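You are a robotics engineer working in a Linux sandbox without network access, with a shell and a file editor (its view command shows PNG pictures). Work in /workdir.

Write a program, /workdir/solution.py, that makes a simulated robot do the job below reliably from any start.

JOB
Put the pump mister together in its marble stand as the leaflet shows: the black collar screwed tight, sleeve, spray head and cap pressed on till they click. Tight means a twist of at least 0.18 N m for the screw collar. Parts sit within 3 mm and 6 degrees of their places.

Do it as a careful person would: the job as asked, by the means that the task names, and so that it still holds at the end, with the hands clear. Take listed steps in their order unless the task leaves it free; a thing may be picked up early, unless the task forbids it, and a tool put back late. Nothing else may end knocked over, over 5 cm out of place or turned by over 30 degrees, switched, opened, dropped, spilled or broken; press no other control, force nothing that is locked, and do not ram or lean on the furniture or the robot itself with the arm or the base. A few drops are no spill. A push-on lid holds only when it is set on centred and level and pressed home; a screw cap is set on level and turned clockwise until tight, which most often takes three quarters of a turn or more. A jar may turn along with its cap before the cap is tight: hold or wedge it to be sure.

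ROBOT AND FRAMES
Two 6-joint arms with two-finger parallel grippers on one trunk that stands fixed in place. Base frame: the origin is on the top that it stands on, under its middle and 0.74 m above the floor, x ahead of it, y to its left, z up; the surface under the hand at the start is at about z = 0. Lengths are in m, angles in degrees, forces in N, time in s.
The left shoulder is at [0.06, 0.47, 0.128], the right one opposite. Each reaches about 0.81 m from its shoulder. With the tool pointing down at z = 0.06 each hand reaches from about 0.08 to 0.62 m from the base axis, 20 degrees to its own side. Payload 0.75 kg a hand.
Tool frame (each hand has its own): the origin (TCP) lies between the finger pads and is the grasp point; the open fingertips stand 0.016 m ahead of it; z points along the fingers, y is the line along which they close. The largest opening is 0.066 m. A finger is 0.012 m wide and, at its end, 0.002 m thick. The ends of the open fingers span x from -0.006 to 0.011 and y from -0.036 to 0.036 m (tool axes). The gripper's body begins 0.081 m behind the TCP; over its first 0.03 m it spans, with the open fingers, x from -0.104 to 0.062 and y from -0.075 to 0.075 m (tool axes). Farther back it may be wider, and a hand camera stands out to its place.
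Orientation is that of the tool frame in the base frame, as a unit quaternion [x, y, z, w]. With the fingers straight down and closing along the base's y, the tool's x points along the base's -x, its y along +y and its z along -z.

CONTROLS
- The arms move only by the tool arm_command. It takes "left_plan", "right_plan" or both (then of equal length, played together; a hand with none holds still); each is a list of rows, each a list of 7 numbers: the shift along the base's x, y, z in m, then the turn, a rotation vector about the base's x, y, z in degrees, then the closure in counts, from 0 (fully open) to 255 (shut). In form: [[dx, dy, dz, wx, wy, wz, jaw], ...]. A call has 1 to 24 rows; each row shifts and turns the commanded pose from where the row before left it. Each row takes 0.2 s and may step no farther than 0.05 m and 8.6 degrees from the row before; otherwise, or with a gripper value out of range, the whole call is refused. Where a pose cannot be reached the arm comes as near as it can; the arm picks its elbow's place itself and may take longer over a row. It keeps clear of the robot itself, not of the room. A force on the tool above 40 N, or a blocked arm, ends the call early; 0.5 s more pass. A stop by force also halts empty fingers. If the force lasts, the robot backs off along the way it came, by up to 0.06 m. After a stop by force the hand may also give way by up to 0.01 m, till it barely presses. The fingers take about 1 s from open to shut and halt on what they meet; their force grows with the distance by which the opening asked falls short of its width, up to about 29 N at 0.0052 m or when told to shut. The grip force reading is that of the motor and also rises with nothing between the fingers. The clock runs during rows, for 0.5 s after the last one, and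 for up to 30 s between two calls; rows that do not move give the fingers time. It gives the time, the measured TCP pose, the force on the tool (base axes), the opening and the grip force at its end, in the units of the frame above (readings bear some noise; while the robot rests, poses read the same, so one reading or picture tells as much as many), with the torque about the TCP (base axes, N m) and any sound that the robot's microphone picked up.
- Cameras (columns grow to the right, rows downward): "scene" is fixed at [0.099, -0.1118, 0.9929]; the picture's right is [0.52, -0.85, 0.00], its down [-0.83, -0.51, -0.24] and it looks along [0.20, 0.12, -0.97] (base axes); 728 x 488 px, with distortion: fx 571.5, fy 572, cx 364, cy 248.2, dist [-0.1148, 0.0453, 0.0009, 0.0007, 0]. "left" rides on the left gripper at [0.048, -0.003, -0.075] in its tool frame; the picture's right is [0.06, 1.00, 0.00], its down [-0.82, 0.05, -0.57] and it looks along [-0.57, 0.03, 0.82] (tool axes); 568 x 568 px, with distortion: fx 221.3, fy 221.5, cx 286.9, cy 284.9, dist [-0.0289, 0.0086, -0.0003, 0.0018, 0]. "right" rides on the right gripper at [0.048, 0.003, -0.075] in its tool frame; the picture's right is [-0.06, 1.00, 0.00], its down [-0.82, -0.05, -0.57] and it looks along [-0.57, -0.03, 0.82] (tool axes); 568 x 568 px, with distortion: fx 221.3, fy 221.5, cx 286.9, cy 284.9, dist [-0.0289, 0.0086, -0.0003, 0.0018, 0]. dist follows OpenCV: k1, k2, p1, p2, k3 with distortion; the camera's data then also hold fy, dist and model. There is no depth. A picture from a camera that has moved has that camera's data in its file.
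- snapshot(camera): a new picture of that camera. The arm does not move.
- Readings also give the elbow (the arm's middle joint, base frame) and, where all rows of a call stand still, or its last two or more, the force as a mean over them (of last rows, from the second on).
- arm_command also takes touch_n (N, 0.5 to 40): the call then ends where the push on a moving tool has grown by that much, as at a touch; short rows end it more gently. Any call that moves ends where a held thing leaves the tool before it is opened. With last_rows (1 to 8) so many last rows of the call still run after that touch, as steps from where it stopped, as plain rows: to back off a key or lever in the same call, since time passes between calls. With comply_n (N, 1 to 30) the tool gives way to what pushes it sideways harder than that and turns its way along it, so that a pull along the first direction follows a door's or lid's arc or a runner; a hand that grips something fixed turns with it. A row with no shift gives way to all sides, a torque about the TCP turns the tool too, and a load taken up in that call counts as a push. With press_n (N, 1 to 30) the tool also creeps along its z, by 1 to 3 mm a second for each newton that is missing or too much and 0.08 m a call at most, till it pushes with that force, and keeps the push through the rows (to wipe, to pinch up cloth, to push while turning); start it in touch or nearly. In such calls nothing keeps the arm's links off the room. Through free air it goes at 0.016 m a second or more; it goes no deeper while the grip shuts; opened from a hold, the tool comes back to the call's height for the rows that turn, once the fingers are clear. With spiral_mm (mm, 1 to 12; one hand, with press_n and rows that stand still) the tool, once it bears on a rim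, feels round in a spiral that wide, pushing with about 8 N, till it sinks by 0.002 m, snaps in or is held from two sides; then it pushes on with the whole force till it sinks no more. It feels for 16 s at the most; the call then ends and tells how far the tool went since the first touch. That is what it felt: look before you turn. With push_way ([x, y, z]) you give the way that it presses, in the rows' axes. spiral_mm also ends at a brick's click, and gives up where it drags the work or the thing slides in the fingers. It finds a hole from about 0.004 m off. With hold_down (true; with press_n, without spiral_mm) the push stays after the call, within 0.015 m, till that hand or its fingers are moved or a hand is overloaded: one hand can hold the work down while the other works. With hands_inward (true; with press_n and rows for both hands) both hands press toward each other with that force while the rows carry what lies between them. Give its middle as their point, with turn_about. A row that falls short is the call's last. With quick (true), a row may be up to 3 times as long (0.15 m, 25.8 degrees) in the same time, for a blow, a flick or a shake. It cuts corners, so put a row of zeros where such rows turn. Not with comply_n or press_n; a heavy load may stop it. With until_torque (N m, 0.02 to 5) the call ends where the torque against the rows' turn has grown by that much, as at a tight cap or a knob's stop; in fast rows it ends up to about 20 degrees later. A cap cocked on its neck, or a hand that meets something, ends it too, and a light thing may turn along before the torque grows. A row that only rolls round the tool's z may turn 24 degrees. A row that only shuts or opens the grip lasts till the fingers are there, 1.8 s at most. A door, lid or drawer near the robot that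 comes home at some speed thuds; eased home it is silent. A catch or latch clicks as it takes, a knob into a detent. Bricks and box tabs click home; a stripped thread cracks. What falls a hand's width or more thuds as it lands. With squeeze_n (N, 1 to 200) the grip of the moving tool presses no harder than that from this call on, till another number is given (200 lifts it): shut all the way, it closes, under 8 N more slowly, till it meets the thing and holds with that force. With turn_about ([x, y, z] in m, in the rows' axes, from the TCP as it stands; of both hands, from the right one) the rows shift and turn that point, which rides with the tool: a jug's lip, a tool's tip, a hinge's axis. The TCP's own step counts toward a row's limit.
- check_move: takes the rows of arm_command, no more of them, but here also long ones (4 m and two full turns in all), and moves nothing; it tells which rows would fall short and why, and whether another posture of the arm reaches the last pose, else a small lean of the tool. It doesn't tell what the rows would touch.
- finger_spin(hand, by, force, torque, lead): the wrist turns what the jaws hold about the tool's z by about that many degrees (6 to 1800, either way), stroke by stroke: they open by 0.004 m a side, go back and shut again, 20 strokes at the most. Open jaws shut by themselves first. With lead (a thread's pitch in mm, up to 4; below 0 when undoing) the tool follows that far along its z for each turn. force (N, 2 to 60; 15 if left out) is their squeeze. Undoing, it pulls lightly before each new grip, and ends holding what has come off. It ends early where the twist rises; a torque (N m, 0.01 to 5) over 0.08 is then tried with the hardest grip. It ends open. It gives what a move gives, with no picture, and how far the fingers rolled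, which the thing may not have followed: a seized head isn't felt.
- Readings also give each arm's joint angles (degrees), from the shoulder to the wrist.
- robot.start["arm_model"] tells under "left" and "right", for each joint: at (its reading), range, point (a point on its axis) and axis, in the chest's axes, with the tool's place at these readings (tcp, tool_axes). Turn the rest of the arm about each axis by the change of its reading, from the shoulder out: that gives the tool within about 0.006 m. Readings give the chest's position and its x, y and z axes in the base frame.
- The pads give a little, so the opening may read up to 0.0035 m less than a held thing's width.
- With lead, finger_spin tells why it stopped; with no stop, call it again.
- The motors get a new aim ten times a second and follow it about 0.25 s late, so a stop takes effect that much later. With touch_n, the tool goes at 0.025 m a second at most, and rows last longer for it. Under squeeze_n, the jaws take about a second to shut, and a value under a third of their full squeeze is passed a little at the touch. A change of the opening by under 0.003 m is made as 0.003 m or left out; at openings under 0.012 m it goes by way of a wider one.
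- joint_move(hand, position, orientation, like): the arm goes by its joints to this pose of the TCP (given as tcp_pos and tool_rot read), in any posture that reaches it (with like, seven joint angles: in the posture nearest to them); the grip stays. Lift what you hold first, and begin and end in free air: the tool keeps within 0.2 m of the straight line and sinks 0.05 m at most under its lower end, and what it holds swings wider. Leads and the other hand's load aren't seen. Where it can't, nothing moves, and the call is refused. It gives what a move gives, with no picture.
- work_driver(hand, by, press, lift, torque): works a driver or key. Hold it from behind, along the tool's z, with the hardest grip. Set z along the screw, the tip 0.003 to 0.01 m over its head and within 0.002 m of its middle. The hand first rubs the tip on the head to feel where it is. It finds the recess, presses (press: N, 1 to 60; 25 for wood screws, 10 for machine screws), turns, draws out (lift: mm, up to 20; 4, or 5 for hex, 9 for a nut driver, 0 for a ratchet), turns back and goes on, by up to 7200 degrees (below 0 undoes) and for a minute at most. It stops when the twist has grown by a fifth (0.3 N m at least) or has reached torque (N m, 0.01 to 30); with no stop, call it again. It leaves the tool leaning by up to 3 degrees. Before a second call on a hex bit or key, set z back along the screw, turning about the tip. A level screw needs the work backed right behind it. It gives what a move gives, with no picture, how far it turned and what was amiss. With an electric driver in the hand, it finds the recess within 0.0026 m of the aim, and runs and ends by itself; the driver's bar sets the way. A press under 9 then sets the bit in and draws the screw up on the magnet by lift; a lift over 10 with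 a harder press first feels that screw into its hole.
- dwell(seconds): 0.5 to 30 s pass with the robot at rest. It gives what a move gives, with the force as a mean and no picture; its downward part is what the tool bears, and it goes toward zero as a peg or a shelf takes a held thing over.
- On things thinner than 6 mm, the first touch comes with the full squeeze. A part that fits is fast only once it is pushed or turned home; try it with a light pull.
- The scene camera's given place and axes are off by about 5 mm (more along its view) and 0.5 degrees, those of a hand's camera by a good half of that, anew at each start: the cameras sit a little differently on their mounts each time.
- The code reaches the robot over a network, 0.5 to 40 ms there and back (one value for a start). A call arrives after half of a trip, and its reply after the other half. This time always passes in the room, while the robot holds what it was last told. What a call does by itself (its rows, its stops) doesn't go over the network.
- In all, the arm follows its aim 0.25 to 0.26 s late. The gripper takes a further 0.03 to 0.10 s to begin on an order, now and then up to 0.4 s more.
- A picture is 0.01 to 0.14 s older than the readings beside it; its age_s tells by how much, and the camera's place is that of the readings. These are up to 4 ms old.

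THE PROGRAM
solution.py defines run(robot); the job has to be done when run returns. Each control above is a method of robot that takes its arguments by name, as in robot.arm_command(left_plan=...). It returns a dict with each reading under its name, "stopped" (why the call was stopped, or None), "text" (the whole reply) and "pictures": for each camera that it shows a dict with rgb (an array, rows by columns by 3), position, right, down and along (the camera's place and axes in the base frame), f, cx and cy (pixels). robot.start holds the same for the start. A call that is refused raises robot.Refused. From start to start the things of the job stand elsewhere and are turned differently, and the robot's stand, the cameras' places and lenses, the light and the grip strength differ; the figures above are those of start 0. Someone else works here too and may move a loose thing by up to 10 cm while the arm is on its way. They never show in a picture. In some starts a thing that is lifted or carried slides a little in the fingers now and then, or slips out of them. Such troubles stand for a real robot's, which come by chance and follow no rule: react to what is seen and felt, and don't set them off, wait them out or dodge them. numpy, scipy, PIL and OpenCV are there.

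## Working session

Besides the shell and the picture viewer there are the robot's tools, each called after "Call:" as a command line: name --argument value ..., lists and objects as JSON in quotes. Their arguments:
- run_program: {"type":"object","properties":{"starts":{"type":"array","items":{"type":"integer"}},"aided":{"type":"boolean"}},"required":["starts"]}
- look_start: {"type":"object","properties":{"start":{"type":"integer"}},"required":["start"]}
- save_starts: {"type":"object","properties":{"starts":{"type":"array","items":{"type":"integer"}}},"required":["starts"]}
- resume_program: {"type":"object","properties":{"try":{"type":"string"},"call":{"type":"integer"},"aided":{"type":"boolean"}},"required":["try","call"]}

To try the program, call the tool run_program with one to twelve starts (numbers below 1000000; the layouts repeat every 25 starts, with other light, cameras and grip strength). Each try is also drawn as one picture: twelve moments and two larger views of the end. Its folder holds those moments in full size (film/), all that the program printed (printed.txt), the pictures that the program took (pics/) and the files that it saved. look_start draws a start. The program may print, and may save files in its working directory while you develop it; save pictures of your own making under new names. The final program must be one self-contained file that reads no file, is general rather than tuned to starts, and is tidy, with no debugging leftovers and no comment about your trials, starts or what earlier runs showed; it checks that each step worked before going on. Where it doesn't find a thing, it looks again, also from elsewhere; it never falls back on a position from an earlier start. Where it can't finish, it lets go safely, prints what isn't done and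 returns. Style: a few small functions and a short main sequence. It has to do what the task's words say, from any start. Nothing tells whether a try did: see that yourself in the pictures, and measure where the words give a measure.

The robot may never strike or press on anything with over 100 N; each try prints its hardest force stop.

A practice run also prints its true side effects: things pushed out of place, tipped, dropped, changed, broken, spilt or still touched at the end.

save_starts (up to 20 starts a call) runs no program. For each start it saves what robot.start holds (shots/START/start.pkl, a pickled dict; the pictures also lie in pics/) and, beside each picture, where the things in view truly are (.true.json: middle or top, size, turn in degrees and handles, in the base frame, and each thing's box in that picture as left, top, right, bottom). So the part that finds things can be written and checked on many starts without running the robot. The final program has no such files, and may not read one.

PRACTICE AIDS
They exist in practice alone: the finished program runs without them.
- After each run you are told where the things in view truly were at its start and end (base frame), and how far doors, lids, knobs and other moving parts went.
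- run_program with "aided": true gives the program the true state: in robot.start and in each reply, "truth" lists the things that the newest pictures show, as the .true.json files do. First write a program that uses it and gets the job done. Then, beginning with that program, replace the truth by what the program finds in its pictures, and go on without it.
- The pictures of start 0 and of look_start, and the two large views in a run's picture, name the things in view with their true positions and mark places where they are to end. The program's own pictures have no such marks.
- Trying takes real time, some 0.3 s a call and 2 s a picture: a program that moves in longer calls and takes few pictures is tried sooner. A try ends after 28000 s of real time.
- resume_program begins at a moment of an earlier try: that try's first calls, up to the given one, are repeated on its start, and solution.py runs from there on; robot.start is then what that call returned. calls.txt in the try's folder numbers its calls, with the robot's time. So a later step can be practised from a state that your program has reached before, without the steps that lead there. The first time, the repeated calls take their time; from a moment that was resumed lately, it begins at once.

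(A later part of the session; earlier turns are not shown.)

```bash
cd /workdir; cat src/g_plan.py src/h_work.py
```

```text
# ---------------------------------------------------------------- keeping clear

def distance_to_things(cell, points, skip=None):
    return np.min([thing.shape.distance(carry(inv(thing.pose), points))
                   for thing in cell.obstacles(skip)], 0)


def clearance(cell, points, skip=None):
    """Roughly how far points are from the table, the leaflet, the trunk and all things."""
    x, y, z = np.moveaxis(carry(inv(cell.fixture("board")), points), -1, 0)
    board = np.maximum.reduce([np.abs(x) - BOARD_SIZE[0] / 2, np.abs(y) - BOARD_SIZE[1] / 2,
                               z - BOARD_SIZE[2]])
    leaflet = 0.8 * (BOARD_SIZE[0] / 2 + 0.015 - x) + 0.57 * z
    trunk = norm(points[..., :2], axis=-1) - 0.058
    return np.minimum.reduce([z, board, leaflet, trunk, distance_to_things(cell, points, skip)])


def gripper_points(gap):
    """Points on a gripper in its tool frame, and how much room each would like."""
    points = []
    for z in (16.5, 10, 2, -8, -18, -28, -38, -50, -65):
        low, high, inner, outer = (np.interp(-z, (-16.5, 18.5, 36, 65), column) for column in
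                                   ((-2.5, -14.5, -21, -21), (9, 15, 20, 25), (0, 3, 5, 7), (2, 17, 38, 36)))
        points += [(x, side * (y + gap / MM / 2), z) for x in np.linspace(low, high, 3)
                   for y in (inner, outer) for side in (-1, 1)]
    points += [(x, y, -81) for x in np.linspace(-104, 62, 12) for y in np.linspace(-75, 75, 11)]
    points += [(x, y, -111) for x in (-104, 62) for y in np.linspace(-75, 75, 11)]
    points += [(x, y, -68) for x in (45, 60) for y in (-15, 0, 15)]
    points = np.r_[np.array(points) * MM, *(section(z, 0.045, count=10)[0] for z in (-0.14, -0.17, -0.2))]
    return points, np.interp(points[:, 2], (-0.06, 0.01), (15 * MM, 3 * MM))


def room(cell, arm, points, skip):
    """How far points of a hand are from everything else, the parked other hand included."""
    other = carry(viewpoint(cell.other(arm), *PARKED), gripper_points(MAX_GAP)[0])
    apart = KDTree(other).query(points, distance_upper_bound=0.1)[0] - 20 * MM
    return np.minimum(clearance(cell, points, skip), apart)


def raised(tools, height):
    return shift(Z * height) @ tools


def aloft(arm, tool, height):
    """The tool brought up to a height, leaning outward as far as the arm's reach demands."""
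    position = np.r_[tool[:2, 3], max(tool[2, 3], height)]
    axis = unit(np.cross(position - arm.shoulder, Z))
    tools = shift(position) @ turn(axis, np.arange(0, 50, 5) * DEG) @ pose(tool[:3, :3])
    return tools[np.argmax(np.minimum(arm.slack(tools), 0))]


def way_through(arm, corners, step):
    """Tool poses along a path of joint angles, so many degrees apart."""
    return np.array([arm.tool(q) for a, b in zip(corners, corners[1:])
                     for q in np.linspace(a, b, int(np.abs(b - a) @ (1, 1, 1, 0.4, 0.4, 0.3) / DEG / step + 1.95))[1:]]
                    or [arm.tool(corners[-1])])


def travel(cell, arm, goal):
    """Move from free air to free air, as high over the things as it takes to stay well clear."""
    points = gripper_points(arm.gap)[0]
    if arm.load:
        points = np.r_[points, carry(arm.hold, arm.load.shape.points[::4])]
    ends = carry(np.array([arm.tool(), goal]), points)
    room_at_ends, best = room(cell, arm, ends, arm.load), (-np.inf, None)
    for height in (0, *np.arange(0.1, 0.32, 0.03)):
        corners = [arm.q, *(arm.joints(aloft(arm, tool, height)) for tool in (arm.tool(), goal)),
                   arm.joints(goal)]
        path = carry(way_through(arm, corners, 3), points)
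        wanted = (0.8 * room_at_ends + 0.3 * norm((path[:, None] - ends)[..., :2], axis=-1)).min(1)
        spare = (room(cell, arm, path, arm.load) - np.minimum(wanted, 0.022)).min()
        if spare > best[0] + 1 * MM:
            best = spare, corners
        if spare > -1 * MM:
            break
    arm.move(*way_through(arm, best[1], 9))


def park(cell, arm):
    travel(cell, arm, viewpoint(arm, *PARKED))


# ---------------------------------------------------------------- choosing grasps

PITCHES = np.array([0, 10, 20, 30, 37, 45, 53, 60, 75, 90, 105, 120, 127, 135, 143, 150, 180])
PITCHES = np.r_[PITCHES, -PITCHES[1:-1]] * DEG
STEEPEST = {"": np.pi, "snap": 40 * DEG, "screw": 0}    # pitch with which a part can be fastened


def hold_at(part, pitch):
    """The part's pose in the tool frame, with the tool at this angle to its axis."""
    height = part.grip * MM if abs(pitch) < 100 * DEG else part.shape.height - part.grip * MM
    pad = np.array([0 if part.fastening == "screw" and pitch == 0 else 3, 0, 16.5 - part.bite]) * MM
    return shift(pad) @ turn(Y, pitch - np.pi) @ shift(-Z * height)


def depth(cell, part, at):
    """How deep a part at this pose sits in the work or in the holder."""
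    sockets = place_of(cell, part), cell.holder.pose
    return part.entry * MM * any(each is not None and norm((at - each)[:2, 3]) < 0.01 for each in sockets)


def headroom(cell, part, at):
    """How far a part at this pose has to be lifted to be free."""
    return depth(cell, part, at) + 0.015 if depth(cell, part, at) else 0.05


def best_tool(cell, arm, part, at, hold):
    """Cost and pose of the best tool pose that holds the part so when it is at this pose."""
    count = 4 if part.shape.square else 36
    tools = at @ turn(Z, np.arange(count) * 2 * np.pi / count) @ inv(hold)
    tools = tools[(tools[:, 2, 2] < -0.45) & (np.abs(tools[:, 2, 1]) < 0.32)]
    above = raised(tools, headroom(cell, part, at))
    slack = np.minimum(arm.slack(tools), arm.slack(above)) if len(tools) else np.zeros(0)
    tools, slack = tools[slack > 2 * DEG], slack[slack > 2 * DEG]
    if not len(tools):
        return np.inf, None
    points, wanted = gripper_points(part.width + 12 * MM)
    free = (room(cell, arm, carry(tools, points), part) / wanted).min(-1)
    twist = np.abs(arm.joints(tools)[:, [3, 5]]) @ (0.3, 0.1)
    cost = (2 * ramp(free, 1.2, 0) ** 2 + ramp(slack, 15 * DEG, 0) ** 2 + twist
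            + 1.5 * (1 + tools[:, 2, 2]) + 3 * np.abs(tools[:, 2, 1]))
    cost[free < 0.15] = np.inf
    return cost.min(), tools[cost.argmin()]


def grasp_costs(cell, part, at, final=False):
    """The cost of each arm and pitch for the part at this pose."""
    costs = np.full((2, len(PITCHES)), np.inf)
    for k, arm in enumerate(cell.arms):
        for n, pitch in enumerate(PITCHES):
            if not final or abs(pitch) <= STEEPEST[part.fastening]:
                costs[k, n] = best_tool(cell, arm, part, at, hold_at(part, pitch))[0]
    return costs


def stopovers(cell, part):
    """Free places on the board where the part can be put down to be taken up anew."""
    shape, poses = part.shape, []
    spots = np.mgrid[-0.115:0.1:0.02, -0.2:0.2:0.02, 0:1].T.reshape(-1, 3) + Z * BOARD_SIZE
    spots = carry(cell.fixture("board"), spots)
    spots = spots[distance_to_things(cell, spots + Z * 5 * MM, part) > shape.radius + 0.03]
    for arms in (cell.arms, cell.arms[1:]):
        reach = np.max([np.abs(norm(spots - arm.shoulder, axis=1) - 0.4) for arm in arms], 0)
        spot = spots[reach.argmin()]
        poses += [shape.resting(spot, yaw, 2) for yaw in np.arange(0, 360, 45) * DEG]
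        if part is not cell.pump:
            poses += [shape.resting(spot, yaw, 0) for yaw in np.arange(3 if shape.square else 1) * 30 * DEG]
    poses = [at for at in poses if distance_to_things(cell, carry(at, shape.points), part).min() > 8 * MM]
    return poses + [cell.holder.pose] * (part is cell.pump and cell.holder.pose is not None)


def plan_transfer(cell, part, goal):
    """The first leg of the best way to the goal: arm, hold and where the leg ends."""
    poses = [part.pose, goal]
    costs = [grasp_costs(cell, part, part.pose), grasp_costs(cell, part, goal, True)]
    if (costs[0] + costs[1]).min() > 4:
        poses += stopovers(cell, part)
        costs += [grasp_costs(cell, part, at) for at in poses[2:]]
    costs = np.array(costs).reshape(len(poses), -1)
    legs = (costs[:, None] + costs).min(-1) + 2
    remaining = np.where(np.arange(len(poses)) == 1, 0, np.inf)
    for _ in range(3):
        remaining = np.minimum(remaining, (legs + remaining).min(1))
    target = 1 + (legs[0] + remaining)[1:].argmin()
    if np.isinf(legs[0, target] + remaining[target]):
        raise Trouble(f"neither hand can take up the {part.name} where it is")
    arm, pitch = divmod((costs[0] + costs[target]).argmin(), len(PITCHES))
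    return cell.arms[arm], hold_at(part, PITCHES[pitch]), poses[target]


# ---------------------------------------------------------------- handling

def grasp(cell, arm, part, hold):
    """Close the fingers on a part; a last look from just above shows whether it is still there."""
    part.pose = best_tool(cell, arm, part, part.pose, hold)[1] @ hold
    arm.grip(part.width + 16 * MM)
    travel(cell, arm, raised(part.pose @ inv(hold), 0.05))
    if fit(cell, [part], [cell.look(arm)], (6, 4, 2, 2), RESTING)[0] < 0.45:
        raise Trouble(f"the {part.name} is no longer where it was")
    tool = part.pose @ inv(hold)
    arm.move(raised(tool, 0.025), pace=0.01)
    if not arm.sink(tool, 0 * Z, 1 * MM) and arm.tool()[2, 3] > tool[2, 3] + 3 * MM:
        raise Trouble(f"the fingers met something on their way to the {part.name}")
    arm.grip(0)
    if abs(arm.gap - part.width + 1.5 * MM) > 4 * MM:
        raise Trouble(f"the fingers did not close on the {part.name}")
    hold = inv(arm.tool()) @ part.pose
    arm.load, arm.hold = part, shift(-Y * carry(hold, Z * part.grip * MM)) @ hold
    arm.clicked = False


def bring(cell, arm, at, height):
    """Carry the held part to a height over a pose, arriving from above."""
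    tool = at @ inv(arm.hold)
    travel(cell, arm, raised(tool, height + 16 * MM))
    arm.move(raised(tool, height + 5 * MM), pace=0.01)
    arm.sink(tool, arm.hold[:3, 3], height)


def lower(arm, at):
    """Lower the held part toward a pose till it bears on something."""
    if arm.sink(at @ inv(arm.hold), arm.hold[:3, 3], -12 * MM, 3.5 * MM):
        raise Trouble(f"the {arm.load.name} met nothing where it should have come to rest")


def release(cell, arm):
    """Let go of a part that stands by itself, and rise clear of it and of what it stands on."""
    arm.relax()
    part, arm.load = arm.load, None
    arm.grip(part.width + 18 * MM)
    below = [part] + (cell.work() if depth(cell, part, part.pose) else [])
    top = max(carry(thing.pose, thing.shape.points)[:, 2].max() for thing in below)
    arm.rise(max(top - arm.tool()[2, 3], 0) + 0.034)


def set_down(cell, arm, at):
    part = arm.load
    bring(cell, arm, at, depth(cell, part, at) + 12 * MM)
    lower(arm, at)
    if part.pose[2, 3] > at[2, 3] + 0.02:
        raise Trouble(f"something is in the way where the {part.name} was to be put down")
    release(cell, arm)
    part.pose = settled(cell, part, shift(np.r_[part.pose[:2, 3], at[2, 3]]) @ pose(at[:3, :3]))


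def clear_hands(cell):
    """Put down whatever is held, open both hands and take them out of the way."""
    for arm in sorted(cell.arms, key=lambda arm: not arm.load):
        part = arm.load
        if part and over_seat(cell, part) < part.inside:
            release(cell, arm)
        elif part:
            arm.relax()
            arm.rise(part.entry * MM + 0.01 if over_seat(cell, part) < part.entry else 0.02)
            ways = [best_tool(cell, arm, part, at, arm.hold) for at in stopovers(cell, part)]
            tool = min(ways, key=lambda way: way[0])[1]
            if tool is None:
                raise Trouble(f"there is no place to put the {part.name} down")
            set_down(cell, arm, tool @ arm.hold)
        elif arm.tool()[2, 3] < 0.18:
            arm.grip(arm.gap + 12 * MM)
            arm.rise(0.04)
        arm.jaw = jaw_for(MAX_GAP)
        park(cell, arm)


# ---------------------------------------------------------------- assembling

def look_at_work(cell, arm):
    """A view from a hand; the work is taken to be exactly where that hand sees it."""
    view = cell.look(arm)
    if not match_work(cell, [view], (8, 6, 4, 3, 2), SHIFTED):
        raise Trouble("the stand is no longer where it was")
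    return view


def measure_hold(cell, arm):
    """Measure how a part sits in the hand, and where the work below it is."""
    part, view = arm.load, look_at_work(cell, arm)
    pad, held = arm.tool() @ shift(Z * (16.5 - part.bite) * MM), part.pose
    best = 0.3, None
    for slides, sway, handicap in (((0,), part.sway, 0), ((3, 6, 10), 3 * part.sway, 0.07)):
        poses = [raised(pad, -slide * MM) @ turn(Y, side * sway * DEG) @ inv(pad) @ held
                 for slide in slides for side in (0, -1, 1)]
        share, _, at = choose_pose(cell, part, [view], poses, np.array([1, 1, 0.9, 0.2, sway, 0.5]), pad)
        if share - handicap > best[0]:
            best = share, at
        if share > 0.65:
            break
    part.pose = held if best[1] is None else best[1]
    if best[1] is None:
        raise Trouble(f"the {part.name} does not sit in the hand as it should")
    arm.hold = inv(arm.tool()) @ part.pose


def insert(cell, arm, spin):
    """Lower the held part, turned so, into its place, feeling round for the fit where it catches."""
    part = arm.load
    for width in (3, 5, 7):
        bring(cell, arm, place_of(cell, part) @ spin, (part.entry + 9) * MM)
        measure_hold(cell, arm)
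        aim = place_of(cell, part) @ spin
        for _ in range(3):
            lower(arm, aim)
            if over_seat(cell, part) < part.inside or arm.clicked:
                return
            if arm.play(arm.rest(3), spiral_mm=width, press_n=8, push_way=[0, 0, -1]):
                break
            aim[:2, 3] = part.pose[:2, 3]
        if over_seat(cell, part) < part.inside or arm.clicked:
            return
        arm.relax()
        arm.rise((part.entry + 15 - min(over_seat(cell, part), part.entry)) * MM)
    raise Trouble(f"the {part.name} does not go into its place")


def press_home(arm):
    """Push the held part straight down till it clicks."""
    start = arm.tool()
    for _ in range(16):
        if arm.clicked:
            return
        if arm.push > 33 or arm.tool()[2, 3] < start[2, 3] - 10 * MM:
            break
        arm.step_down(start, arm.hold[:3, 3], 3 * MM)
    raise Trouble(f"the {arm.load.name} did not click")


def screw_tight(arm):
    """Turn the held part clockwise, stroke by stroke, till the wrist reads a firm twist."""
    for _ in range(14):
        if arm.q[5] > 120 * DEG:
            arm.grip(arm.load.width + 12 * MM)
            arm.roll(-160 * DEG - arm.q[5])
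            arm.grip(0)
        if not arm.roll(min(160 * DEG - arm.q[5], 170 * DEG), until_torque=0.15):
            arm.roll(7 * DEG)
        if arm.twist > 0.29:
            return
    raise Trouble(f"the {arm.load.name} does not get tight")


def advance(cell, part):
    """Take a part one move further: to a place for a better grasp, or into the mister."""
    if part.pose is None:
        raise Trouble(f"the {part.name} is not to be seen")
    goal = place_of(cell, part)
    arm, hold, target = plan_transfer(cell, part, goal)
    park(cell, cell.other(arm))
    grasp(cell, arm, part, hold)
    if over_seat(cell, part) > part.inside:
        arm.rise(headroom(cell, part, part.pose))
        at = best_tool(cell, arm, part, target, hold)[1] @ hold
        if target is not goal:
            return set_down(cell, arm, at)
        insert(cell, arm, inv(goal) @ at)
    if part.fastening == "screw":
        screw_tight(arm)
    elif part.fastening == "snap":
        press_home(arm)
    part.fast = True
    release(cell, arm)
    if not check_seat(cell, part, [look_at_work(cell, arm)]):
        raise Trouble(f"the {part.name} is not seen on its seat")


def assemble(cell):
    """Work through the parts in order; after any mishap, clear the hands and look again."""
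    for _ in range(40):
        if not cell.todo() or (cell.tours > 7 and not cell.known):
            break
        try:
            if not cell.known:
                if cell.tours:
                    clear_hands(cell)
                find_parts(cell)
            else:
                advance(cell, cell.todo()[0])
        except (Trouble, cell.robot.Refused) as trouble:
            print(f"Looking again, because {trouble}.")
            cell.known = False


def run(robot):
    cell = Cell(robot)
    try:
        assemble(cell)
    finally:
        clear_hands(cell)
        print("Not done:", ", ".join(part.name for part in cell.todo()) or "nothing")
```

```bash
cd /workdir; cat src/c_view.py src/d_cell.py
```

```text
# ---------------------------------------------------------------- pictures

def camera_pose(picture):
    axes = np.c_[picture["right"], picture["down"], picture["along"]]
    return pose(Rotation.from_matrix(axes).as_matrix(), picture["position"])


class View:
    """One picture, the pose of the camera that took it and where both hands were."""

    def __init__(self, picture, arm=None, arms=()):
        self.arm, self.given = arm, camera_pose(picture)
        self.focal = np.array([picture["f"], picture.get("fy", picture["f"])])
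        self.centre = np.array([picture["cx"], picture["cy"]])
        self.lens = np.array(picture.get("dist", np.zeros(5)), float)
        self.rgb = cv2.GaussianBlur(picture["rgb"].astype(np.float32), (0, 0), 0.7)
        self.light = self.rgb.mean(2)
        self.warmth = (self.rgb[..., 0] - self.rgb[..., 2]) / (self.light + 25)
        self.size = np.array(self.light.shape[::-1])
        self.grey = np.full(3, np.median(self.light))   # the board's colour in this picture
        self.hidden = np.zeros(self.light.shape, np.uint8)
        self.hands = {each: (each.q, each.gap) for each in arms}
        self.sightings = []
        self.place(self.given)
        if arm:
            self.hands[arm] = arm.unchain(self.given @ inv(arm.mount)), arm.gap

    def place(self, camera):
        self.camera, self.eye = camera, camera[:3, 3]

    def project(self, points):
        """Pixels of base-frame points; points far outside the view land at (-1000, -1000)."""
        local = (points - self.eye) @ self.camera[:3, :3]
        ahead = local[..., 2] > 0.35 * norm(local, axis=-1)
        x, y = np.moveaxis(local[..., :2] / np.where(ahead, local[..., 2], 1)[..., None], -1, 0)
        k1, k2, p1, p2, k3 = self.lens
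        r2 = x * x + y * y
        radial = 1 + r2 * (k1 + r2 * (k2 + r2 * k3))
        flat = np.stack([x * radial + 2 * p1 * x * y + p2 * (r2 + 2 * x * x),
                         y * radial + 2 * p2 * x * y + p1 * (r2 + 2 * y * y)], -1)
        return np.where(ahead[..., None], flat * self.focal + self.centre, -1000.0)

    def inside(self, pixels, margin=4):
        return ((pixels >= margin) & (pixels < self.size - margin - 1)).all(-1)

    def sees(self, pixels):
        """Which pixels lie in the picture and not on a gripper."""
        spots = np.clip(pixels.round().astype(int), 0, self.size - 1)
        return self.inside(pixels) & (self.hidden[spots[..., 1], spots[..., 0]] == 0)

    def tint(self, rgb):
        """Redness, yellowness and brightness of colours, each zero for the board's grey."""
        red, green, blue = np.moveaxis(np.log(rgb / self.grey + 0.03), -1, 0)
        return red - green, green - blue, (red + green + blue) / 3

    def across(self, points, outward, along):
        """Pixels of edge points, and unit steps across the edge toward its outer side."""
        pixels = self.project(points)
        tangent = unit(self.project(points + 1e-5 * along) - pixels)
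        normal = np.c_[tangent[:, 1], -tangent[:, 0]]
        side = ((self.project(points + 1e-5 * outward) - pixels) * normal).sum(1)
        return pixels, normal * np.where(side < 0, -1, 1)[:, None]

    def leverage(self, points, normals):
        """How far edge points move across their edge for a twist about the base origin."""
        pixels = self.project(points)
        slope = np.stack([((self.project(points + 1e-5 * axis) - pixels) * normals).sum(1)
                          for axis in (X, Y, Z)], 1) / 1e-5
        return np.c_[slope, np.cross(points, slope)]


def sample(image, pixels):
    grid = pixels.astype(np.float32)
    return cv2.remap(image, grid[..., 0], grid[..., 1], cv2.INTER_LINEAR,
                     borderMode=cv2.BORDER_REPLICATE)


def profiles(image, pixels, normals, reach):
    """Offsets along each normal, the image's slope there, and its values before and behind."""
    offsets = np.arange(-reach - 3, reach + 3.01, 0.5)
    line = pixels[:, None] + normals[:, None] * offsets[:, None]
    aside = normals[:, None, ::-1] * (1.0, -1.0)
    values = sum(sample(image, line + k * aside) for k in (-1, 0, 1)) / 3
    slope = 2 * gaussian_filter1d(values, 1.3, axis=1, order=1)
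    return offsets[5:-5], slope[:, 5:-5], values[:, 1:-9], values[:, 9:-1]


def peaks(offsets, strength, favour=1.0):
    """Place and worth of each row's best peak; near and favoured ones are preferred."""
    middle, worth = strength[:, 1:-1], (strength * favour)[:, 1:-1]
    worth = worth * ((middle >= strength[:, :-2]) & (middle >= strength[:, 2:]))
    near = np.exp(-0.6 * (offsets[1:-1] / offsets[-1]) ** 2)
    rows, best = np.arange(len(strength)), np.argmax(worth * near, 1)
    low, top, high = (strength[rows, best + k] for k in range(3))
    fine = np.clip(0.5 * (low - high) / np.minimum(low - 2 * top + high, -1e-9), -1, 1)
    return offsets[best + 1] + 0.5 * fine, worth[rows, best]


def robust_step(design, miss, prior, offset, reach, trust=1.0):
    """Least-squares step that ignores stray edges, and the weight that each edge got."""
    step = np.zeros(design.shape[1])
    for scale in np.geomspace(max(reach / 2, 0.8), max(reach / 8, 0.8), 6):
        weight = 1 / (1 + ((miss - design @ step) / scale) ** 2) ** 2
        weighted = design.T * weight * trust / (1.5 * scale) ** 2
        step = np.linalg.solve(weighted @ design + prior, weighted @ miss - prior @ offset)
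    return step, weight


# ---------------------------------------------------------------- the work cell

BOARD_SIZE = np.array([0.289, 0.459, 0.012])
STAND_SIZE = np.array([0.12, 0.12, 0.036])
POCKET_SIZE = np.array([0.045, 0.045, 0.036])
# Outline of a finger's tip in the tool frame, with y counted from the pad outward.
FINGERTIP = np.array([[15.2, 17.1, -18.5], [8.5, 0.2, 16.9],
                      [-1.6, 0.0, 16.3], [-21.3, 5.5, -36.9]]) * MM
FINGER_ROOT = np.array([[16.1, 35.9, -30.4], [25, 6.9, -45], [13, 52, -42],
                        [21.5, 6.3, -60.8], [-20, 8.2, -71], [-5, 36, -71]]) * MM
ARM_DOUBT = np.r_[np.array([1.5, 1, 1, 4, 2, 4]) * DEG, [5 * MM] * 3, [0.6 * DEG] * 3,
                  [3 * MM] * 3, [0.3 * DEG] * 3]
SCENE_DOUBT = np.r_[[6 * MM] * 3, [0.6 * DEG] * 3]
PLACE_DOUBT = np.array([20 * MM, 20 * MM, 4 * DEG])
PLANAR = [0, 1, 5]


def rim_of_box(size, count, corner):
    """Points on the top edges of a box that stands on the origin, with outward normals."""
    outward = np.repeat([X, Y, -X, -Y], count, 0)
    along = np.cross(Z, outward)
    spread = np.tile(np.linspace(-1, 1, count), 4)[:, None]
    return outward * size / 2 + along * (size / 2 - corner) * spread + Z * size, outward, along


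def finger_edges(gap):
    """Points on the outline of both fingertips, with outward normals and directions."""
    points, outward, along = [], [], []
    for side in (-1, 1):
        corners = (FINGERTIP + Y * gap / 2) * (1, side, 1)
        for k, share, out in ((0, np.linspace(0, 0.85, 10), X), (1, np.linspace(0.2, 0.8, 4), -side * Y),
                              (2, np.linspace(0.06, 1, 14), -side * Y)):
            way = corners[k + 1] - corners[k]
            points += list(corners[k] + share[:, None] * way)
            outward += [out] * len(share)
            along += [unit(way)] * len(share)
    return np.array(points), np.array(outward), np.array(along)


class Cell:
    """The robot, the board and the stand, all calibrated against each other."""

    def __init__(self, robot):
        self.robot = robot
        self.arms = self.left, self.right = Arm(robot, "left"), Arm(robot, "right")
        self.error = np.zeros(48)           # both arms, scene camera, board, stand
        self.left.error, self.right.error = self.error[:18], self.error[18:36]
        self.doubt = np.r_[ARM_DOUBT, ARM_DOUBT, SCENE_DOUBT, PLACE_DOUBT, PLACE_DOUBT]
        self.guess = {}                     # first estimates of the board's and stand's poses
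        self.tours, self.known = 0, False   # surveys made, and whether the last one still holds
        self.parts = make_parts()
        self.pump = self.parts[2]
        self.stand, self.holder = Part("stand", STAND, black), Part("holder", HOLDER)

    def other(self, arm):
        return self.right if arm is self.left else self.left

    def obstacles(self, skip=None):
        return [thing for thing in (self.stand, self.holder, *self.parts)
                if thing is not skip and thing.pose is not None]

    def todo(self):
        return [part for part in self.parts if not part.done]

    def work(self):
        """The stand and what has been put together in it so far."""
        return [self.stand] + [part for part in self.parts if part.done]

    def fixture(self, name):
        """Pose of the middle of the underside of the board or the stand."""
        twist = np.zeros(6)
        twist[PLANAR] = self.error[42:45] if name == "board" else self.error[45:48]
        return self.guess[name] @ nudge(twist)

    def look(self, arm=None):
        """A new view from a hand's camera, or from the scene camera."""
        name = arm.side if arm else "scene"
        view = View(self.robot.snapshot(camera=name)["pictures"][name], arm, self.arms)
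        self.aim(view)
        self.cover(view)
        if self.guess:
            self.balance(view)
        return view

    def aim(self, view):
        """Give a view its true camera pose; returns that pose's slope along the errors."""
        slope, arm = np.zeros((6, 48)), view.arm
        if not arm:
            view.place(view.given @ nudge(self.error[36:42]))
            slope[:, 36:42] = adjoint(view.camera)
            return slope
        nominal, twists = arm.chain(view.hands[arm][0] + arm.error[:6])
        view.tool = arm.base() @ nominal
        view.place(view.tool @ arm.mount @ nudge(arm.error[12:]))
        first = 0 if arm is self.left else 18
        slope[:, first:first + 18] = np.c_[twists, adjoint(shift(arm.shoulder)), adjoint(view.camera)]
        return slope

    def cover(self, view):
        """Mark the pixels of a view that show a finger or the camera's own gripper."""
        mask = np.zeros_like(view.hidden)
        mask[int(0.83 * len(mask)):] = bool(view.arm)
        for arm, (q, gap) in view.hands.items():
            for side in (-1, 1):
                corners = (np.r_[FINGERTIP, FINGER_ROOT] + Y * gap / 2) * (1, side, 1)
                pixels = view.project(carry(arm.tool(q), corners)).round().astype(np.int32)
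                pixels = pixels[pixels[:, 0] != -1000]
                if len(pixels):
                    cv2.fillConvexPoly(mask, cv2.convexHull(pixels), 1)
        view.hidden = cv2.dilate(mask, np.ones((5, 5)))

    def balance(self, view):
        """Take a view's white balance and exposure from the bare board."""
        spots = (np.mgrid[-9:10, -9:10, 20:21].T.reshape(-1, 3) / 20) * BOARD_SIZE
        pixels = view.project(carry(self.fixture("board"), spots[norm(spots, axis=1) > 0.1]))
        seen = view.sees(pixels)
        if seen.sum() > 12:
            view.grey = np.median(sample(view.rgb, pixels[None])[0, seen], 0)

    def frame(self, name, view):
        return view.tool if name == "fingers" else self.fixture(name)

    def sight(self, view, name, reach):
        """Find the edges of the board, the stand or the fingers near where they should be."""
        frame = self.frame(name, view)
        if name == "fingers":
            model, image, least = finger_edges(view.hands[view.arm][1]), view.light, 4
        elif name == "board":
            model, image, least = rim_of_box(BOARD_SIZE, 50, 15 * MM), view.warmth, 0.03
        else:
            model, image, least = rim_of_box(STAND_SIZE, 20, 12 * MM), view.light, 2.5
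        points, outward, along = carry(frame, model[0]), *(m @ frame[:3, :3].T for m in model[1:])
        pixels, normals = view.across(points, outward, along)
        offset, strength = peaks(*profiles(image, pixels, normals, reach)[:2])
        found = pixels + normals * offset[:, None]
        good = (view.inside if name == "fingers" else view.sees)(found) & (strength > least)
        if name == "stand":
            good &= ((view.eye - points) * outward).sum(1) < -2 * MM
        view.sightings.append((name, model[0][good], found[good], normals[good]))

    def equations(self, view):
        """Slopes along the errors, and misses in pixels, of all that a view has sighted."""
        slope = self.aim(view)
        for name, local, found, normals in view.sightings:
            frame, motion = self.frame(name, view), -slope
            if name == "fingers":
                motion[:, np.arange(48) % 18 < 12] = 0
            else:
                first = 42 if name == "board" else 45
                motion[:, first:first + 3] = adjoint(frame)[:, PLANAR]
            points = carry(frame, local)
            yield (view.leverage(points, normals) @ motion,
                   ((found - view.project(points)) * normals).sum(1))

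    def calibrate(self, views, reaches, names=("board", "stand", "fingers")):
        """Fit all errors to the views, searching for their edges ever more closely."""
        for reach in reaches:
            for view in views:
                self.aim(view)
                self.cover(view)
                view.sightings = []
                for name in names:
                    if name != "fingers" or view.arm:
                        self.sight(view, name, reach)
            design, miss = map(np.concatenate, zip(*(
                pair for view in views for pair in self.equations(view))))
            self.error += robust_step(design, miss, np.diag(self.doubt ** -2), self.error, reach)[0]
        for view in views:
            self.aim(view)
            self.balance(view)


def from_above(views, grid, feature):
    """A picture feature averaged over the views at these points; zero where none sees them."""
    total, count = np.zeros((2,) + grid.shape[:-1])
    for view in views:
        pixels = view.project(grid)
        seen = view.sees(pixels)
        values = sample(feature(view), pixels)
        low, high = np.percentile(values[seen], (3, 60)) if seen.any() else (0, 1)
        total += seen * (np.clip((values - low) / (high - low + 1e-6), 0, 1) - 0.5)
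        count += seen
    return total / np.maximum(count, 1)


def search_rectangle(views, size, middle, span, yaws, feature):
    """Rough pose of a rectangle inside which a picture feature is lower than around it."""
    steps = np.arange(-125, 126) * 4 * MM
    offsets = steps[:, None, None] * X + steps[:, None] * Y
    image, best = from_above(views, middle + Z * size + offsets, feature), (-np.inf,)
    for yaw in yaws:
        local = offsets @ turn(Z, yaw)[:3, :3]
        outside = (np.abs(local) - size / 2)[..., :2].max(-1)
        outer, inner = np.abs(outside - 0.01) < 0.01, np.abs(outside + 0.03) < 0.03
        score = cv2.filter2D(image, -1, outer / outer.sum() - inner / inner.sum())
        score[(np.abs(local) > span)[..., :2].any(-1)] = -np.inf
        spot = np.unravel_index(score.argmax(), score.shape)
        if score[spot] > best[0]:
            best = score[spot], shift(middle + offsets[spot]) @ turn(Z, yaw)
    return best[1]


# Viewpoints of the right hand (x, y, z, lean and roll in degrees); the left's mirror them.
SURVEY = ((0.20, -0.30, 0.22, 0, 0), (0.36, -0.27, 0.20, 0, -50), (0.43, -0.14, 0.21, 12, -110),
          (0.34, -0.10, 0.19, 0, -30), (0.32, -0.02, 0.19, 35, 0), (0.33, -0.08, 0.20, 0, 65),
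          (0.22, -0.03, 0.21, 10, 110), (0.17, -0.13, 0.21, 0, 25))
FARTHER = ((0.12, -0.42, 0.22, 0, 0), (0.42, -0.40, 0.21, 0, 0), (0.46, -0.27, 0.21, 12, 60))
PARKED = (0.17, -0.33, 0.23, 0, 0)


def viewpoint(arm, x, y, z, lean, roll):
    side = 1 if arm.side == "right" else -1
    position = np.array([x, y * side, z])
    return leaning(position, heading(position - arm.shoulder), lean * DEG, roll * side * DEG)


def survey(cell):
    """Views of the board from many sides, others on each tour."""
    views, spots = [], np.array(FARTHER + SURVEY if cell.tours else SURVEY)
    spots[:, 4] += 25 * np.sin(2.4 * cell.tours)
    cell.tours += 1
    cell.left.move(viewpoint(cell.left, *PARKED), settle=0)
    for arm in (cell.right, cell.left):
        for spot in spots:
            arm.move(viewpoint(arm, *spot))
            views.append(cell.look(arm))
        arm.move(viewpoint(arm, *PARKED), settle=0)
    return views


def find_fixtures(cell, views):
    """Find the board and the empty stand, and calibrate the arms and cameras against them."""
    views = views + [cell.look()]
    board = search_rectangle(views, BOARD_SIZE, 0.35 * X, 0.2, np.arange(-90, 90, 3) * DEG,
                             lambda view: view.warmth)
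    cell.guess["board"], cell.error[42:] = board, 0
    cell.calibrate(views, (30, 30, 20, 12, 8, 4), ("board", "fingers"))
    stand = cell.fixture("board") @ shift(Z * BOARD_SIZE)
    for size, span in ((STAND_SIZE, (BOARD_SIZE - STAND_SIZE) / 2), (POCKET_SIZE, 0.04)):
        stand = search_rectangle(views, size, stand[:3, 3], span, [heading(stand[:3, 0])],
                                 lambda view: view.light)
    cell.guess["stand"] = stand
    cell.calibrate(views, (8, 4, 3, 3))
```

```bash
cd /workdir; cat src/e_shape.py src/f_parts.py
```

```text
# ---------------------------------------------------------------- shapes and their edges

def section(height, width, corner=None, count=48):
    """Points round a circle, or round a square with rounded corners, and their normals."""
    outward = turn(Z, (np.arange(count) + 0.5) * 2 * np.pi / count)[:, :3, 0]
    corner = width if corner is None else corner
    points = (width - corner) * np.clip(2.2 * outward, -1, 1) + corner * outward + height * Z
    return points, outward


class Shape:
    """A solid of stacked sections, each given as height, half width and corner radius in mm."""

    def __init__(self, outline, holes=()):
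        self.outline = np.array([(*row, row[1])[:3] for row in outline]) * MM
        self.height, self.radius = np.ptp(self.outline[:, 0]), self.outline[:, 1].max()
        self.square = bool((self.outline[:, 1] > self.outline[:, 2]).any())
        heights, widths = self.outline.T[:2]
        levels = np.linspace(heights[0], heights[-1])
        self.middle = Z * np.average(levels, weights=np.interp(levels, heights, widths) ** 2)
        # Tilt and height of the middle when it stands, stands on its head and lies.
        tilts = np.arange(60, 120.1, 0.5)[:, None] * DEG
        depths = (widths * np.sin(tilts) + (self.middle[2] - heights) * np.cos(tilts)).max(1)
        self.rests = [(0, self.middle[2] - heights[0]), (np.pi, heights[-1] - self.middle[2]),
                      (tilts[depths.argmin(), 0], depths.min())]
        rings = [section(*row) for row in self.outline] + [section(*np.array(row) * MM) for row in holes]
        self.points, self.outward = map(np.concatenate, zip(*rings))
        self.along = np.concatenate([unit(np.roll(p, -1, 0) - np.roll(p, 1, 0)) for p, _ in rings])
        self.hole = np.arange(len(self.points)) >= 48 * len(outline)
        walls = [section(*row) for low, high in zip(self.outline, self.outline[1:])
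                 if abs(high[1] - low[1]) < (high[0] - low[0]) / 4
                 for row in np.linspace(low, high, int((high[0] - low[0]) / (1.5 * MM)))[1:-1]]
        self.walls = np.array(walls).swapaxes(0, 1)

    def resting(self, spot, yaw, rest):
        """The pose in which it rests in one of its three ways, with its middle over a spot."""
        tilt, height = self.rests[rest]
        return shift(spot + Z * height) @ turn(Z, yaw) @ turn(Y, tilt) @ shift(-self.middle)

    def distance(self, points):
        """Roughly how far points in the shape's own frame lie outside it."""
        heights, z = self.outline[:, 0], points[..., 2]
        width, corner = (np.interp(z, heights, self.outline[:, k]) for k in (1, 2))
        beyond = np.maximum(np.abs(points[..., :2]) - (width - corner)[..., None], 0)
        return np.maximum(norm(beyond, axis=-1) - corner, np.maximum(heights[0] - z, z - heights[-1]))

    def crosses(self, starts, rays):
        """Which rays, in the shape's own frame, pass through it ahead of their start."""
        size = norm([self.height / 2, 1.42 * self.radius])
        closest = ((Z * (self.outline[0, 0] + self.height / 2) - starts) * rays).sum(1)
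        lengths = np.maximum(closest[:, None] + np.linspace(-size, size, 40), 1.5 * MM)
        return (self.distance(starts[:, None] + lengths[..., None] * rays[:, None]) < -0.15 * MM).any(1)

    def edges(self, eye):
        """Rims and sides seen from a point: places, normals, directions, and which are outline."""
        points, outward = self.walls
        rays = points - eye
        bearing = np.arctan2(np.cross(-eye, rays)[..., 2], rays[..., :2] @ -eye[:2])
        pick = np.tile(np.arange(len(points)), 2), np.r_[bearing.argmin(1), bearing.argmax(1)]
        points, outward = np.r_[self.points, points[pick]], np.r_[self.outward, outward[pick]]
        along = np.r_[self.along, np.tile(Z, (len(pick[0]), 1))]
        hole = np.r_[self.hole, np.zeros(len(pick[0]), bool)]
        rays = unit(eye - points)
        seen = ~self.crosses(points, rays)
        outline = ~self.crosses(points + 0.8 * MM * outward - 0.1 * rays, rays) & ~hole
        return points[seen], outward[seen], along[seen], outline[seen], hole[seen]


# ---------------------------------------------------------------- the parts

def ramp(value, low, high):
    return np.clip((value - low) / (high - low), 0, 1)


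def teal(red, yellow, light):
    return ramp(0.55 * yellow - red, 0.05, 0.2)


def orange(red, yellow, light):
    return ramp(red, 0.3, 0.45) * ramp(yellow, 0.2, 0.35)


def gold(red, yellow, light):
    return ramp(yellow - 1.5 * red, 0.03, 0.12) * ramp(yellow, 0.25, 0.35)


def pink(red, yellow, light):
    return ramp(red - yellow, 0.12, 0.28) * ramp(yellow, 0.3, 0.2)


def black(red, yellow, light):
    return ramp(light, -0.35, -0.65) * ramp(np.hypot(red, yellow), 0.35, 0.2)


def white(red, yellow, light):
    return ramp(light, 0.1, 0.26) * ramp(np.hypot(red, yellow), 0.2, 0.1)


@dataclass(eq=False)
class Part:
    name: str
    shape: Shape
    colour: object = None
    grip: float = 0             # height on the part at which the pads hold it, mm
    bite: float = 0             # how far the fingertips reach past that point, mm
    seat: float = 0             # height of its foot over the stand's foot when in place, mm
    entry: float = 0            # how far above its seat it begins to pass the work, mm
    inside: float = 0           # how far above its seat it is past all that it can catch on, mm
    fastening: str = ""         # "screw" or "snap"
    sway: float = 0.7           # how far it may turn between the pads, degrees
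    pose: np.ndarray = None     # of the middle of its foot; None while it is not known
    fast: bool = False          # it has clicked or come tight
    done: bool = False

    @property
    def centre(self):
        return carry(self.pose, self.shape.middle)

    @property
    def width(self):
        return 2 * np.interp(self.grip * MM, *self.shape.outline.T[:2])


def make_parts():
    """The mister's parts in the leaflet's order."""
    return [
        Part("bottle", Shape([(0, 21.9, 4.5), (70.3, 21.9, 4.5), (72, 20.4, 3), (74.5, 10.9), (87, 10.9)], [(87, 8.4)]),
             teal, grip=54, bite=12, seat=13, entry=23, inside=6, sway=1.5),
        Part("neck bush", Shape([(0, 6.5), (9, 7.5), (9, 11.3), (16, 11.3)], [(14.8, 5)]),
             orange, grip=13, bite=3.5, seat=91, entry=9, inside=6.5),
        Part("pump", Shape([(0, 1.9), (58, 1.9), (63, 4.6), (81.5, 4.6), (81.5, 10), (88.5, 10),
                            (88.5, 2.7), (104, 2.7)]),
             white, grip=98.5, bite=6, seat=27, entry=80, inside=8, sway=3),
        Part("collar", Shape([(0, 14.3), (30, 14.3)], [(0, 12), (30, 4.1)]),
             black, grip=21, bite=9, seat=87.5, entry=43.5, inside=13, fastening="screw"),
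        Part("sleeve", Shape([(0, 19.9), (4, 19.9), (4, 16.2), (36, 16.2)], [(0, 15), (36, 8.75)]),
             gold, grip=18, bite=10, seat=85, entry=46, inside=12, fastening="snap"),
        Part("spray head", Shape([(0, 7.2), (16, 7.2)], [(0.4, 3.3)]),
             pink, grip=11, bite=3.5, seat=122.3, entry=8.7, inside=6.5, fastening="snap"),
        Part("cap", Shape([(0, 20), (56.6, 20)], [(0, 17)]),
             white, grip=34, bite=12, seat=89, entry=49.5, inside=12, fastening="snap"),
    ]


STAND = Shape([(0, 60, 8), (36, 60, 8)], [(35.5, 23, 1)])
# The holder and what it leaves to be seen of the pump, both measured from the pump's foot.
HOLDER = Shape([(-6, 15, 2), (80, 15, 2)])
PUMP_TOP = Shape([(81.5, 10), (88.5, 10), (88.5, 2.7), (104, 2.7)])


# ---------------------------------------------------------------- measuring by edges

# How far a fit may shift (mm) and turn (degrees) a thing along and about its pivot's axes.
ANYWHERE = np.array([8, 8, 8, 10, 10, 10])
RESTING = np.array([4, 4, 0.2, 0.2, 0.2, 5])
ON_WORK = np.array([0.5, 0.5, 4, 0.3, 0.3, 0.3])
SHIFTED = np.array([1.5, 1.5, 0.5, 0.01, 0.01, 0.7])


def match_edges(cell, part, view, reach):
    """For each visible edge: slopes along a twist, miss in pixels, weight, clearness, outline or not."""
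    local, outward, along, outline, hole = part.shape.edges(carry(inv(part.pose), view.eye))
    points, rotation = carry(part.pose, local), part.pose[:3, :3]
    pixels, normals = view.across(points, outward @ rotation.T, along @ rotation.T)
    seen = view.sees(pixels) & ~blocked(cell, points, view.eye, part) & (outline | (reach < 5))
    if not seen.any():
        return np.zeros((0, 6)), *np.zeros((4, 0))
    offsets, slope, inner, outer = profiles(view.rgb, pixels[seen], normals[seen], reach)
    own, beyond = part.colour(*view.tint(inner)), part.colour(*view.tint(outer))
    favour = np.where(outline[seen, None], own * (1 - 0.7 * beyond), np.maximum(own, beyond))
    favour = np.where(hole[seen, None], beyond * (slope.sum(-1) > 0), favour)
    miss, worth = peaks(offsets, norm(slope, axis=-1) / view.grey.mean(), favour + 0.12)
    weight = np.minimum(0.12 / norm(points[seen] - view.eye, axis=1) * part.shape.radius / 0.015, 1)
    return view.leverage(points[seen], normals[seen]), miss, weight, ramp(worth, 0.004, 0.02), outline[seen]


def blocked(cell, points, eye, part=None):
    """Which points lie behind some other thing as seen from the eye."""
    result = np.zeros(len(points), bool)
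    for other in cell.obstacles(part):
        frame = inv(other.pose)
        starts = carry(frame, points)
        result |= other.shape.crosses(starts, unit(carry(frame, eye) - starts))
    return result


def fit(cell, parts, views, reaches, doubt=ANYWHERE, pivot=None):
    """Move parts as one till their edges match the views.

    Returns the share of the edges that were found, and the evidence for this pose.
    """
    pivot = shift(parts[-1].centre) if pivot is None else pivot
    firsts = [part.pose for part in parts]
    # Blur makes things look fatter or thinner, so each view's outline may be off as a whole.
    prior = np.diag(np.r_[doubt * np.repeat([MM, DEG], 3), np.full(len(views), 0.6)] ** -2)
    twist = np.zeros(len(prior))
    for reach in reaches:
        edges = [match_edges(cell, part, view, reach) for view in views for part in parts]
        which = np.repeat(np.arange(len(edges)) // len(parts), [len(each[1]) for each in edges])
        design, miss, weight, clear, outline = map(np.concatenate, zip(*edges))
        design = np.c_[design @ adjoint(pivot), np.eye(len(views))[which] * outline[:, None]]
        step, _ = robust_step(design, miss, prior, twist, reach, weight * clear)
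        twist[:6] += step[:6]
        for part, first in zip(parts, firsts):
            part.pose = pivot @ nudge(twist[:6]) @ inv(pivot) @ first
    found = weight @ (clear * ramp(np.abs(miss - design @ step), 1.3, 0.7))
    return found / (weight.sum() + 3), found - 0.5 * weight.sum()


# ---------------------------------------------------------------- finding

def blobs(cell, part, views, count=6):
    """Places at which the views agree on a patch of the part's colour and size."""
    shape = part.shape
    grid = np.mgrid[0.02:0.6:0.005, -0.5:0.42:0.005, 0.008:0.17:0.011].transpose(3, 1, 2, 0)
    total, seeing = np.zeros((2,) + grid.shape[:-1])
    for view in views:
        pixels = view.project(grid)
        own = part.colour(*view.tint(view.rgb)).astype(np.float32)
        seen = view.sees(pixels)
        total += seen * sample(own, pixels.reshape(-1, *pixels.shape[2:])).reshape(seen.shape)
        seeing += seen
    vote, size = total / (seeing + 0.5), shape.radius / 0.005
    score = (gaussian_filter(vote, (0, size / 3, size / 3))
             - gaussian_filter(vote, (0, 1.5 * size, 1.5 * size)))
    behind = carry(inv(cell.fixture("board")), grid)[..., 0] > BOARD_SIZE[0] / 2 + 5 * MM
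    top = 0.02 + (2 * shape.radius if part is cell.pump else shape.outline[-1, 0])
    floating = (grid[..., 2] > top) & (norm((grid - cell.stand.pose[:3, 3])[..., :2], axis=-1) > 0.08)
    barred = behind | floating | (clearance(cell, grid, part) < 3 * MM)
    vote[barred] = score[barred] = 0
    span = np.clip(0.6 * shape.height, 1.2 * shape.radius, 2.4 * shape.radius)
    for _ in range(count):
        best = np.unravel_index(score.argmax(), score.shape)
        if score[best] < 0.1:
            break
        spot, mass = grid[best], np.maximum(vote - 0.7 * vote[best], 0)
        for _ in range(3):
            near = norm(grid - spot, axis=-1) < span
            spot = np.average(grid[near], 0, mass[near] + 1e-9)
        yield spot
        score[norm((grid - grid[best])[..., :2], axis=-1) < span + 0.02] = 0


def rest_poses(cell, part, spot):
    """The ways in which a part may stand or lie at a spot."""
    shape, floor = part.shape, floor_under(cell, spot)
    if shape is PUMP_TOP:
        return [shift(spot - Z * height * MM) for height in (84, 90)]
    if spot[2] > floor + shape.height + 0.03:       # it has come to rest on the work
        floor = spot[2] - shape.height / 2
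    spot = np.r_[spot[:2], floor]
    if part is cell.pump:
        return [shape.resting(spot, yaw, 2) for yaw in np.arange(0, 360, 12) * DEG]
    upright = np.arange(4 if shape.square else 1) * np.pi / 8
    return ([shape.resting(spot, yaw, rest) for yaw in upright for rest in (0, 1)]
            + [shape.resting(spot, yaw, 2) for yaw in np.arange(0, 360, 30) * DEG])


def floor_under(cell, spot):
    """Height of the table, the board or the stand under a point."""
    floor = 0
    for name, size in (("board", BOARD_SIZE), ("stand", STAND_SIZE)):
        if (np.abs(carry(inv(cell.fixture(name)), spot)[:2]) < size[:2] / 2).all():
            floor += size[2]
    return floor


def nearest_views(cell, part, views, spot, count):
    """The views that show a spot best."""
    probes = spot + part.shape.radius * np.r_[np.eye(3), -np.eye(3)[:2], [0 * Z]]
    def worth(view):
        clear = view.sees(view.project(probes)) & ~blocked(cell, probes, view.eye, part)
        return clear.mean() ** 2 / norm(view.eye - spot)
    return sorted(views, key=worth)[-count:]


def choose_pose(cell, part, views, poses, *freedom):
    """Fit each of these poses; returns share, evidence and pose of the most convincing."""
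    for reaches in ((10, 6, 3), (5, 3, 2, 2)):
        trials = [(0, -np.inf, None)]
        for part.pose in poses:
            share, evidence = fit(cell, [part], views, reaches, *freedom)
            if freedom or clearance(cell, carry(part.pose, part.shape.points), part).min() > -6 * MM:
                trials.append((share, evidence, part.pose))
        trials.sort(key=lambda trial: -trial[1])
        poses = [trial[2] for trial in trials[:-1][:3]]
    part.pose = trials[0][2]
    return trials[0]


def search(cell, part, views):
    """Look for a part in these views; its pose stays None if it isn't there."""
    best = 0.5, 0, None
    for spot in blobs(cell, part, views):
        near = nearest_views(cell, part, views, spot, 4)
        best = max(best, choose_pose(cell, part, near, rest_poses(cell, part, spot)),
                   key=lambda trial: trial[0])
        if best[0] > 0.7:
            break
    part.pose = None if best[2] is None else settled(cell, part, best[2])
    return best


def settled(cell, part, at):
    """A measured pose, set exactly on its support if it nearly rests there."""
    shape, centre = part.shape, carry(at, part.shape.middle)
    tilt, azimuth = np.arccos(np.clip(at[2, 2], -1, 1)), heading(at[:3, 2])
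    spin = heading((turn(Y, -tilt) @ turn(Z, -azimuth) @ at)[:3, 0]) if shape.square else 0
    for (rest, height), tolerance in zip(shape.rests, (10, 10, 4)):
        if abs(tilt - rest) < tolerance * DEG:
            tilt, height = rest, height + floor_under(cell, centre)
            if abs(centre[2] - height) < 3 * MM:
                centre[2] = height
    return shift(centre) @ turn(Z, azimuth) @ turn(Y, tilt) @ turn(Z, spin) @ shift(-shape.middle)


def place_of(cell, part):
    return cell.stand.pose @ shift(Z * part.seat * MM)


def over_seat(cell, part):
    """How far a part is above its seat, in mm; infinite unless it is in line with it."""
    offset = carry(inv(place_of(cell, part)), part.pose[:3, 3]) / MM
    return offset[2] if norm(offset[:2]) < 9 and part.pose[2, 2] > 0.98 else np.inf


def match_work(cell, views, reaches, doubt):
    """Move the work from where it was surveyed to where these views show it, if they do."""
    cell.stand.pose = cell.fixture("stand")
    for part in cell.work()[1:]:
        part.pose = place_of(cell, part)
    return fit(cell, cell.work(), views, reaches, doubt)[0] > 0.4


def check_seat(cell, part, views):
    """Look for a part on the work; it is done if it is on its seat, and fast if it has to be."""
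    known = part.pose
    poses = [shift(Z * height * MM) @ place_of(cell, part) for height in (0, 0.6 * part.inside)]
    if choose_pose(cell, part, views, poses, ON_WORK)[0] < 0.45:
        part.pose = known
    elif abs(over_seat(cell, part)) < (2.5 * part.fast if part.fastening else 5):
        part.pose, part.done = place_of(cell, part), True
    return part.done


def find_work(cell, views):
    """Find the stand, and see how far the mister has got."""
    near = cell.guess and nearest_views(cell, cell.stand, views, cell.stand.centre, 6)
    if near and match_work(cell, near, (15, 10, 6, 4, 2, 2), RESTING):
        x, y, _ = cell.stand.pose[:3, 3]
        cell.guess["stand"] = shift([x, y, BOARD_SIZE[2]]) @ turn(Z, heading(cell.stand.pose[:3, 0]))
        cell.error[45:] = 0
        check_seat(cell, cell.todo()[0], near)
    elif cell.work() == [cell.stand]:
        find_fixtures(cell, views)
        cell.stand.pose = cell.fixture("stand")


def find_parts(cell):
    """Survey the table and find all that is still loose, where it was last or elsewhere."""
    views = survey(cell)
    find_work(cell, views)
    for part in cell.todo():
        if part.pose is not None:
            near = nearest_views(cell, part, views, part.centre, 4)
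            if fit(cell, [part], near, (6, 4, 2, 2), RESTING)[0] < 0.55:
                part.pose = None
    if cell.holder.pose is None:
        top = Part("pump", PUMP_TOP, white)
        search(cell, top, views)
        if top.pose is not None:
            cell.holder.pose = cell.pump.pose = shift(top.pose[:3, 3])
    for part in cell.todo():
        if part.pose is None:
            search(cell, part, views)
    cell.known = True
```

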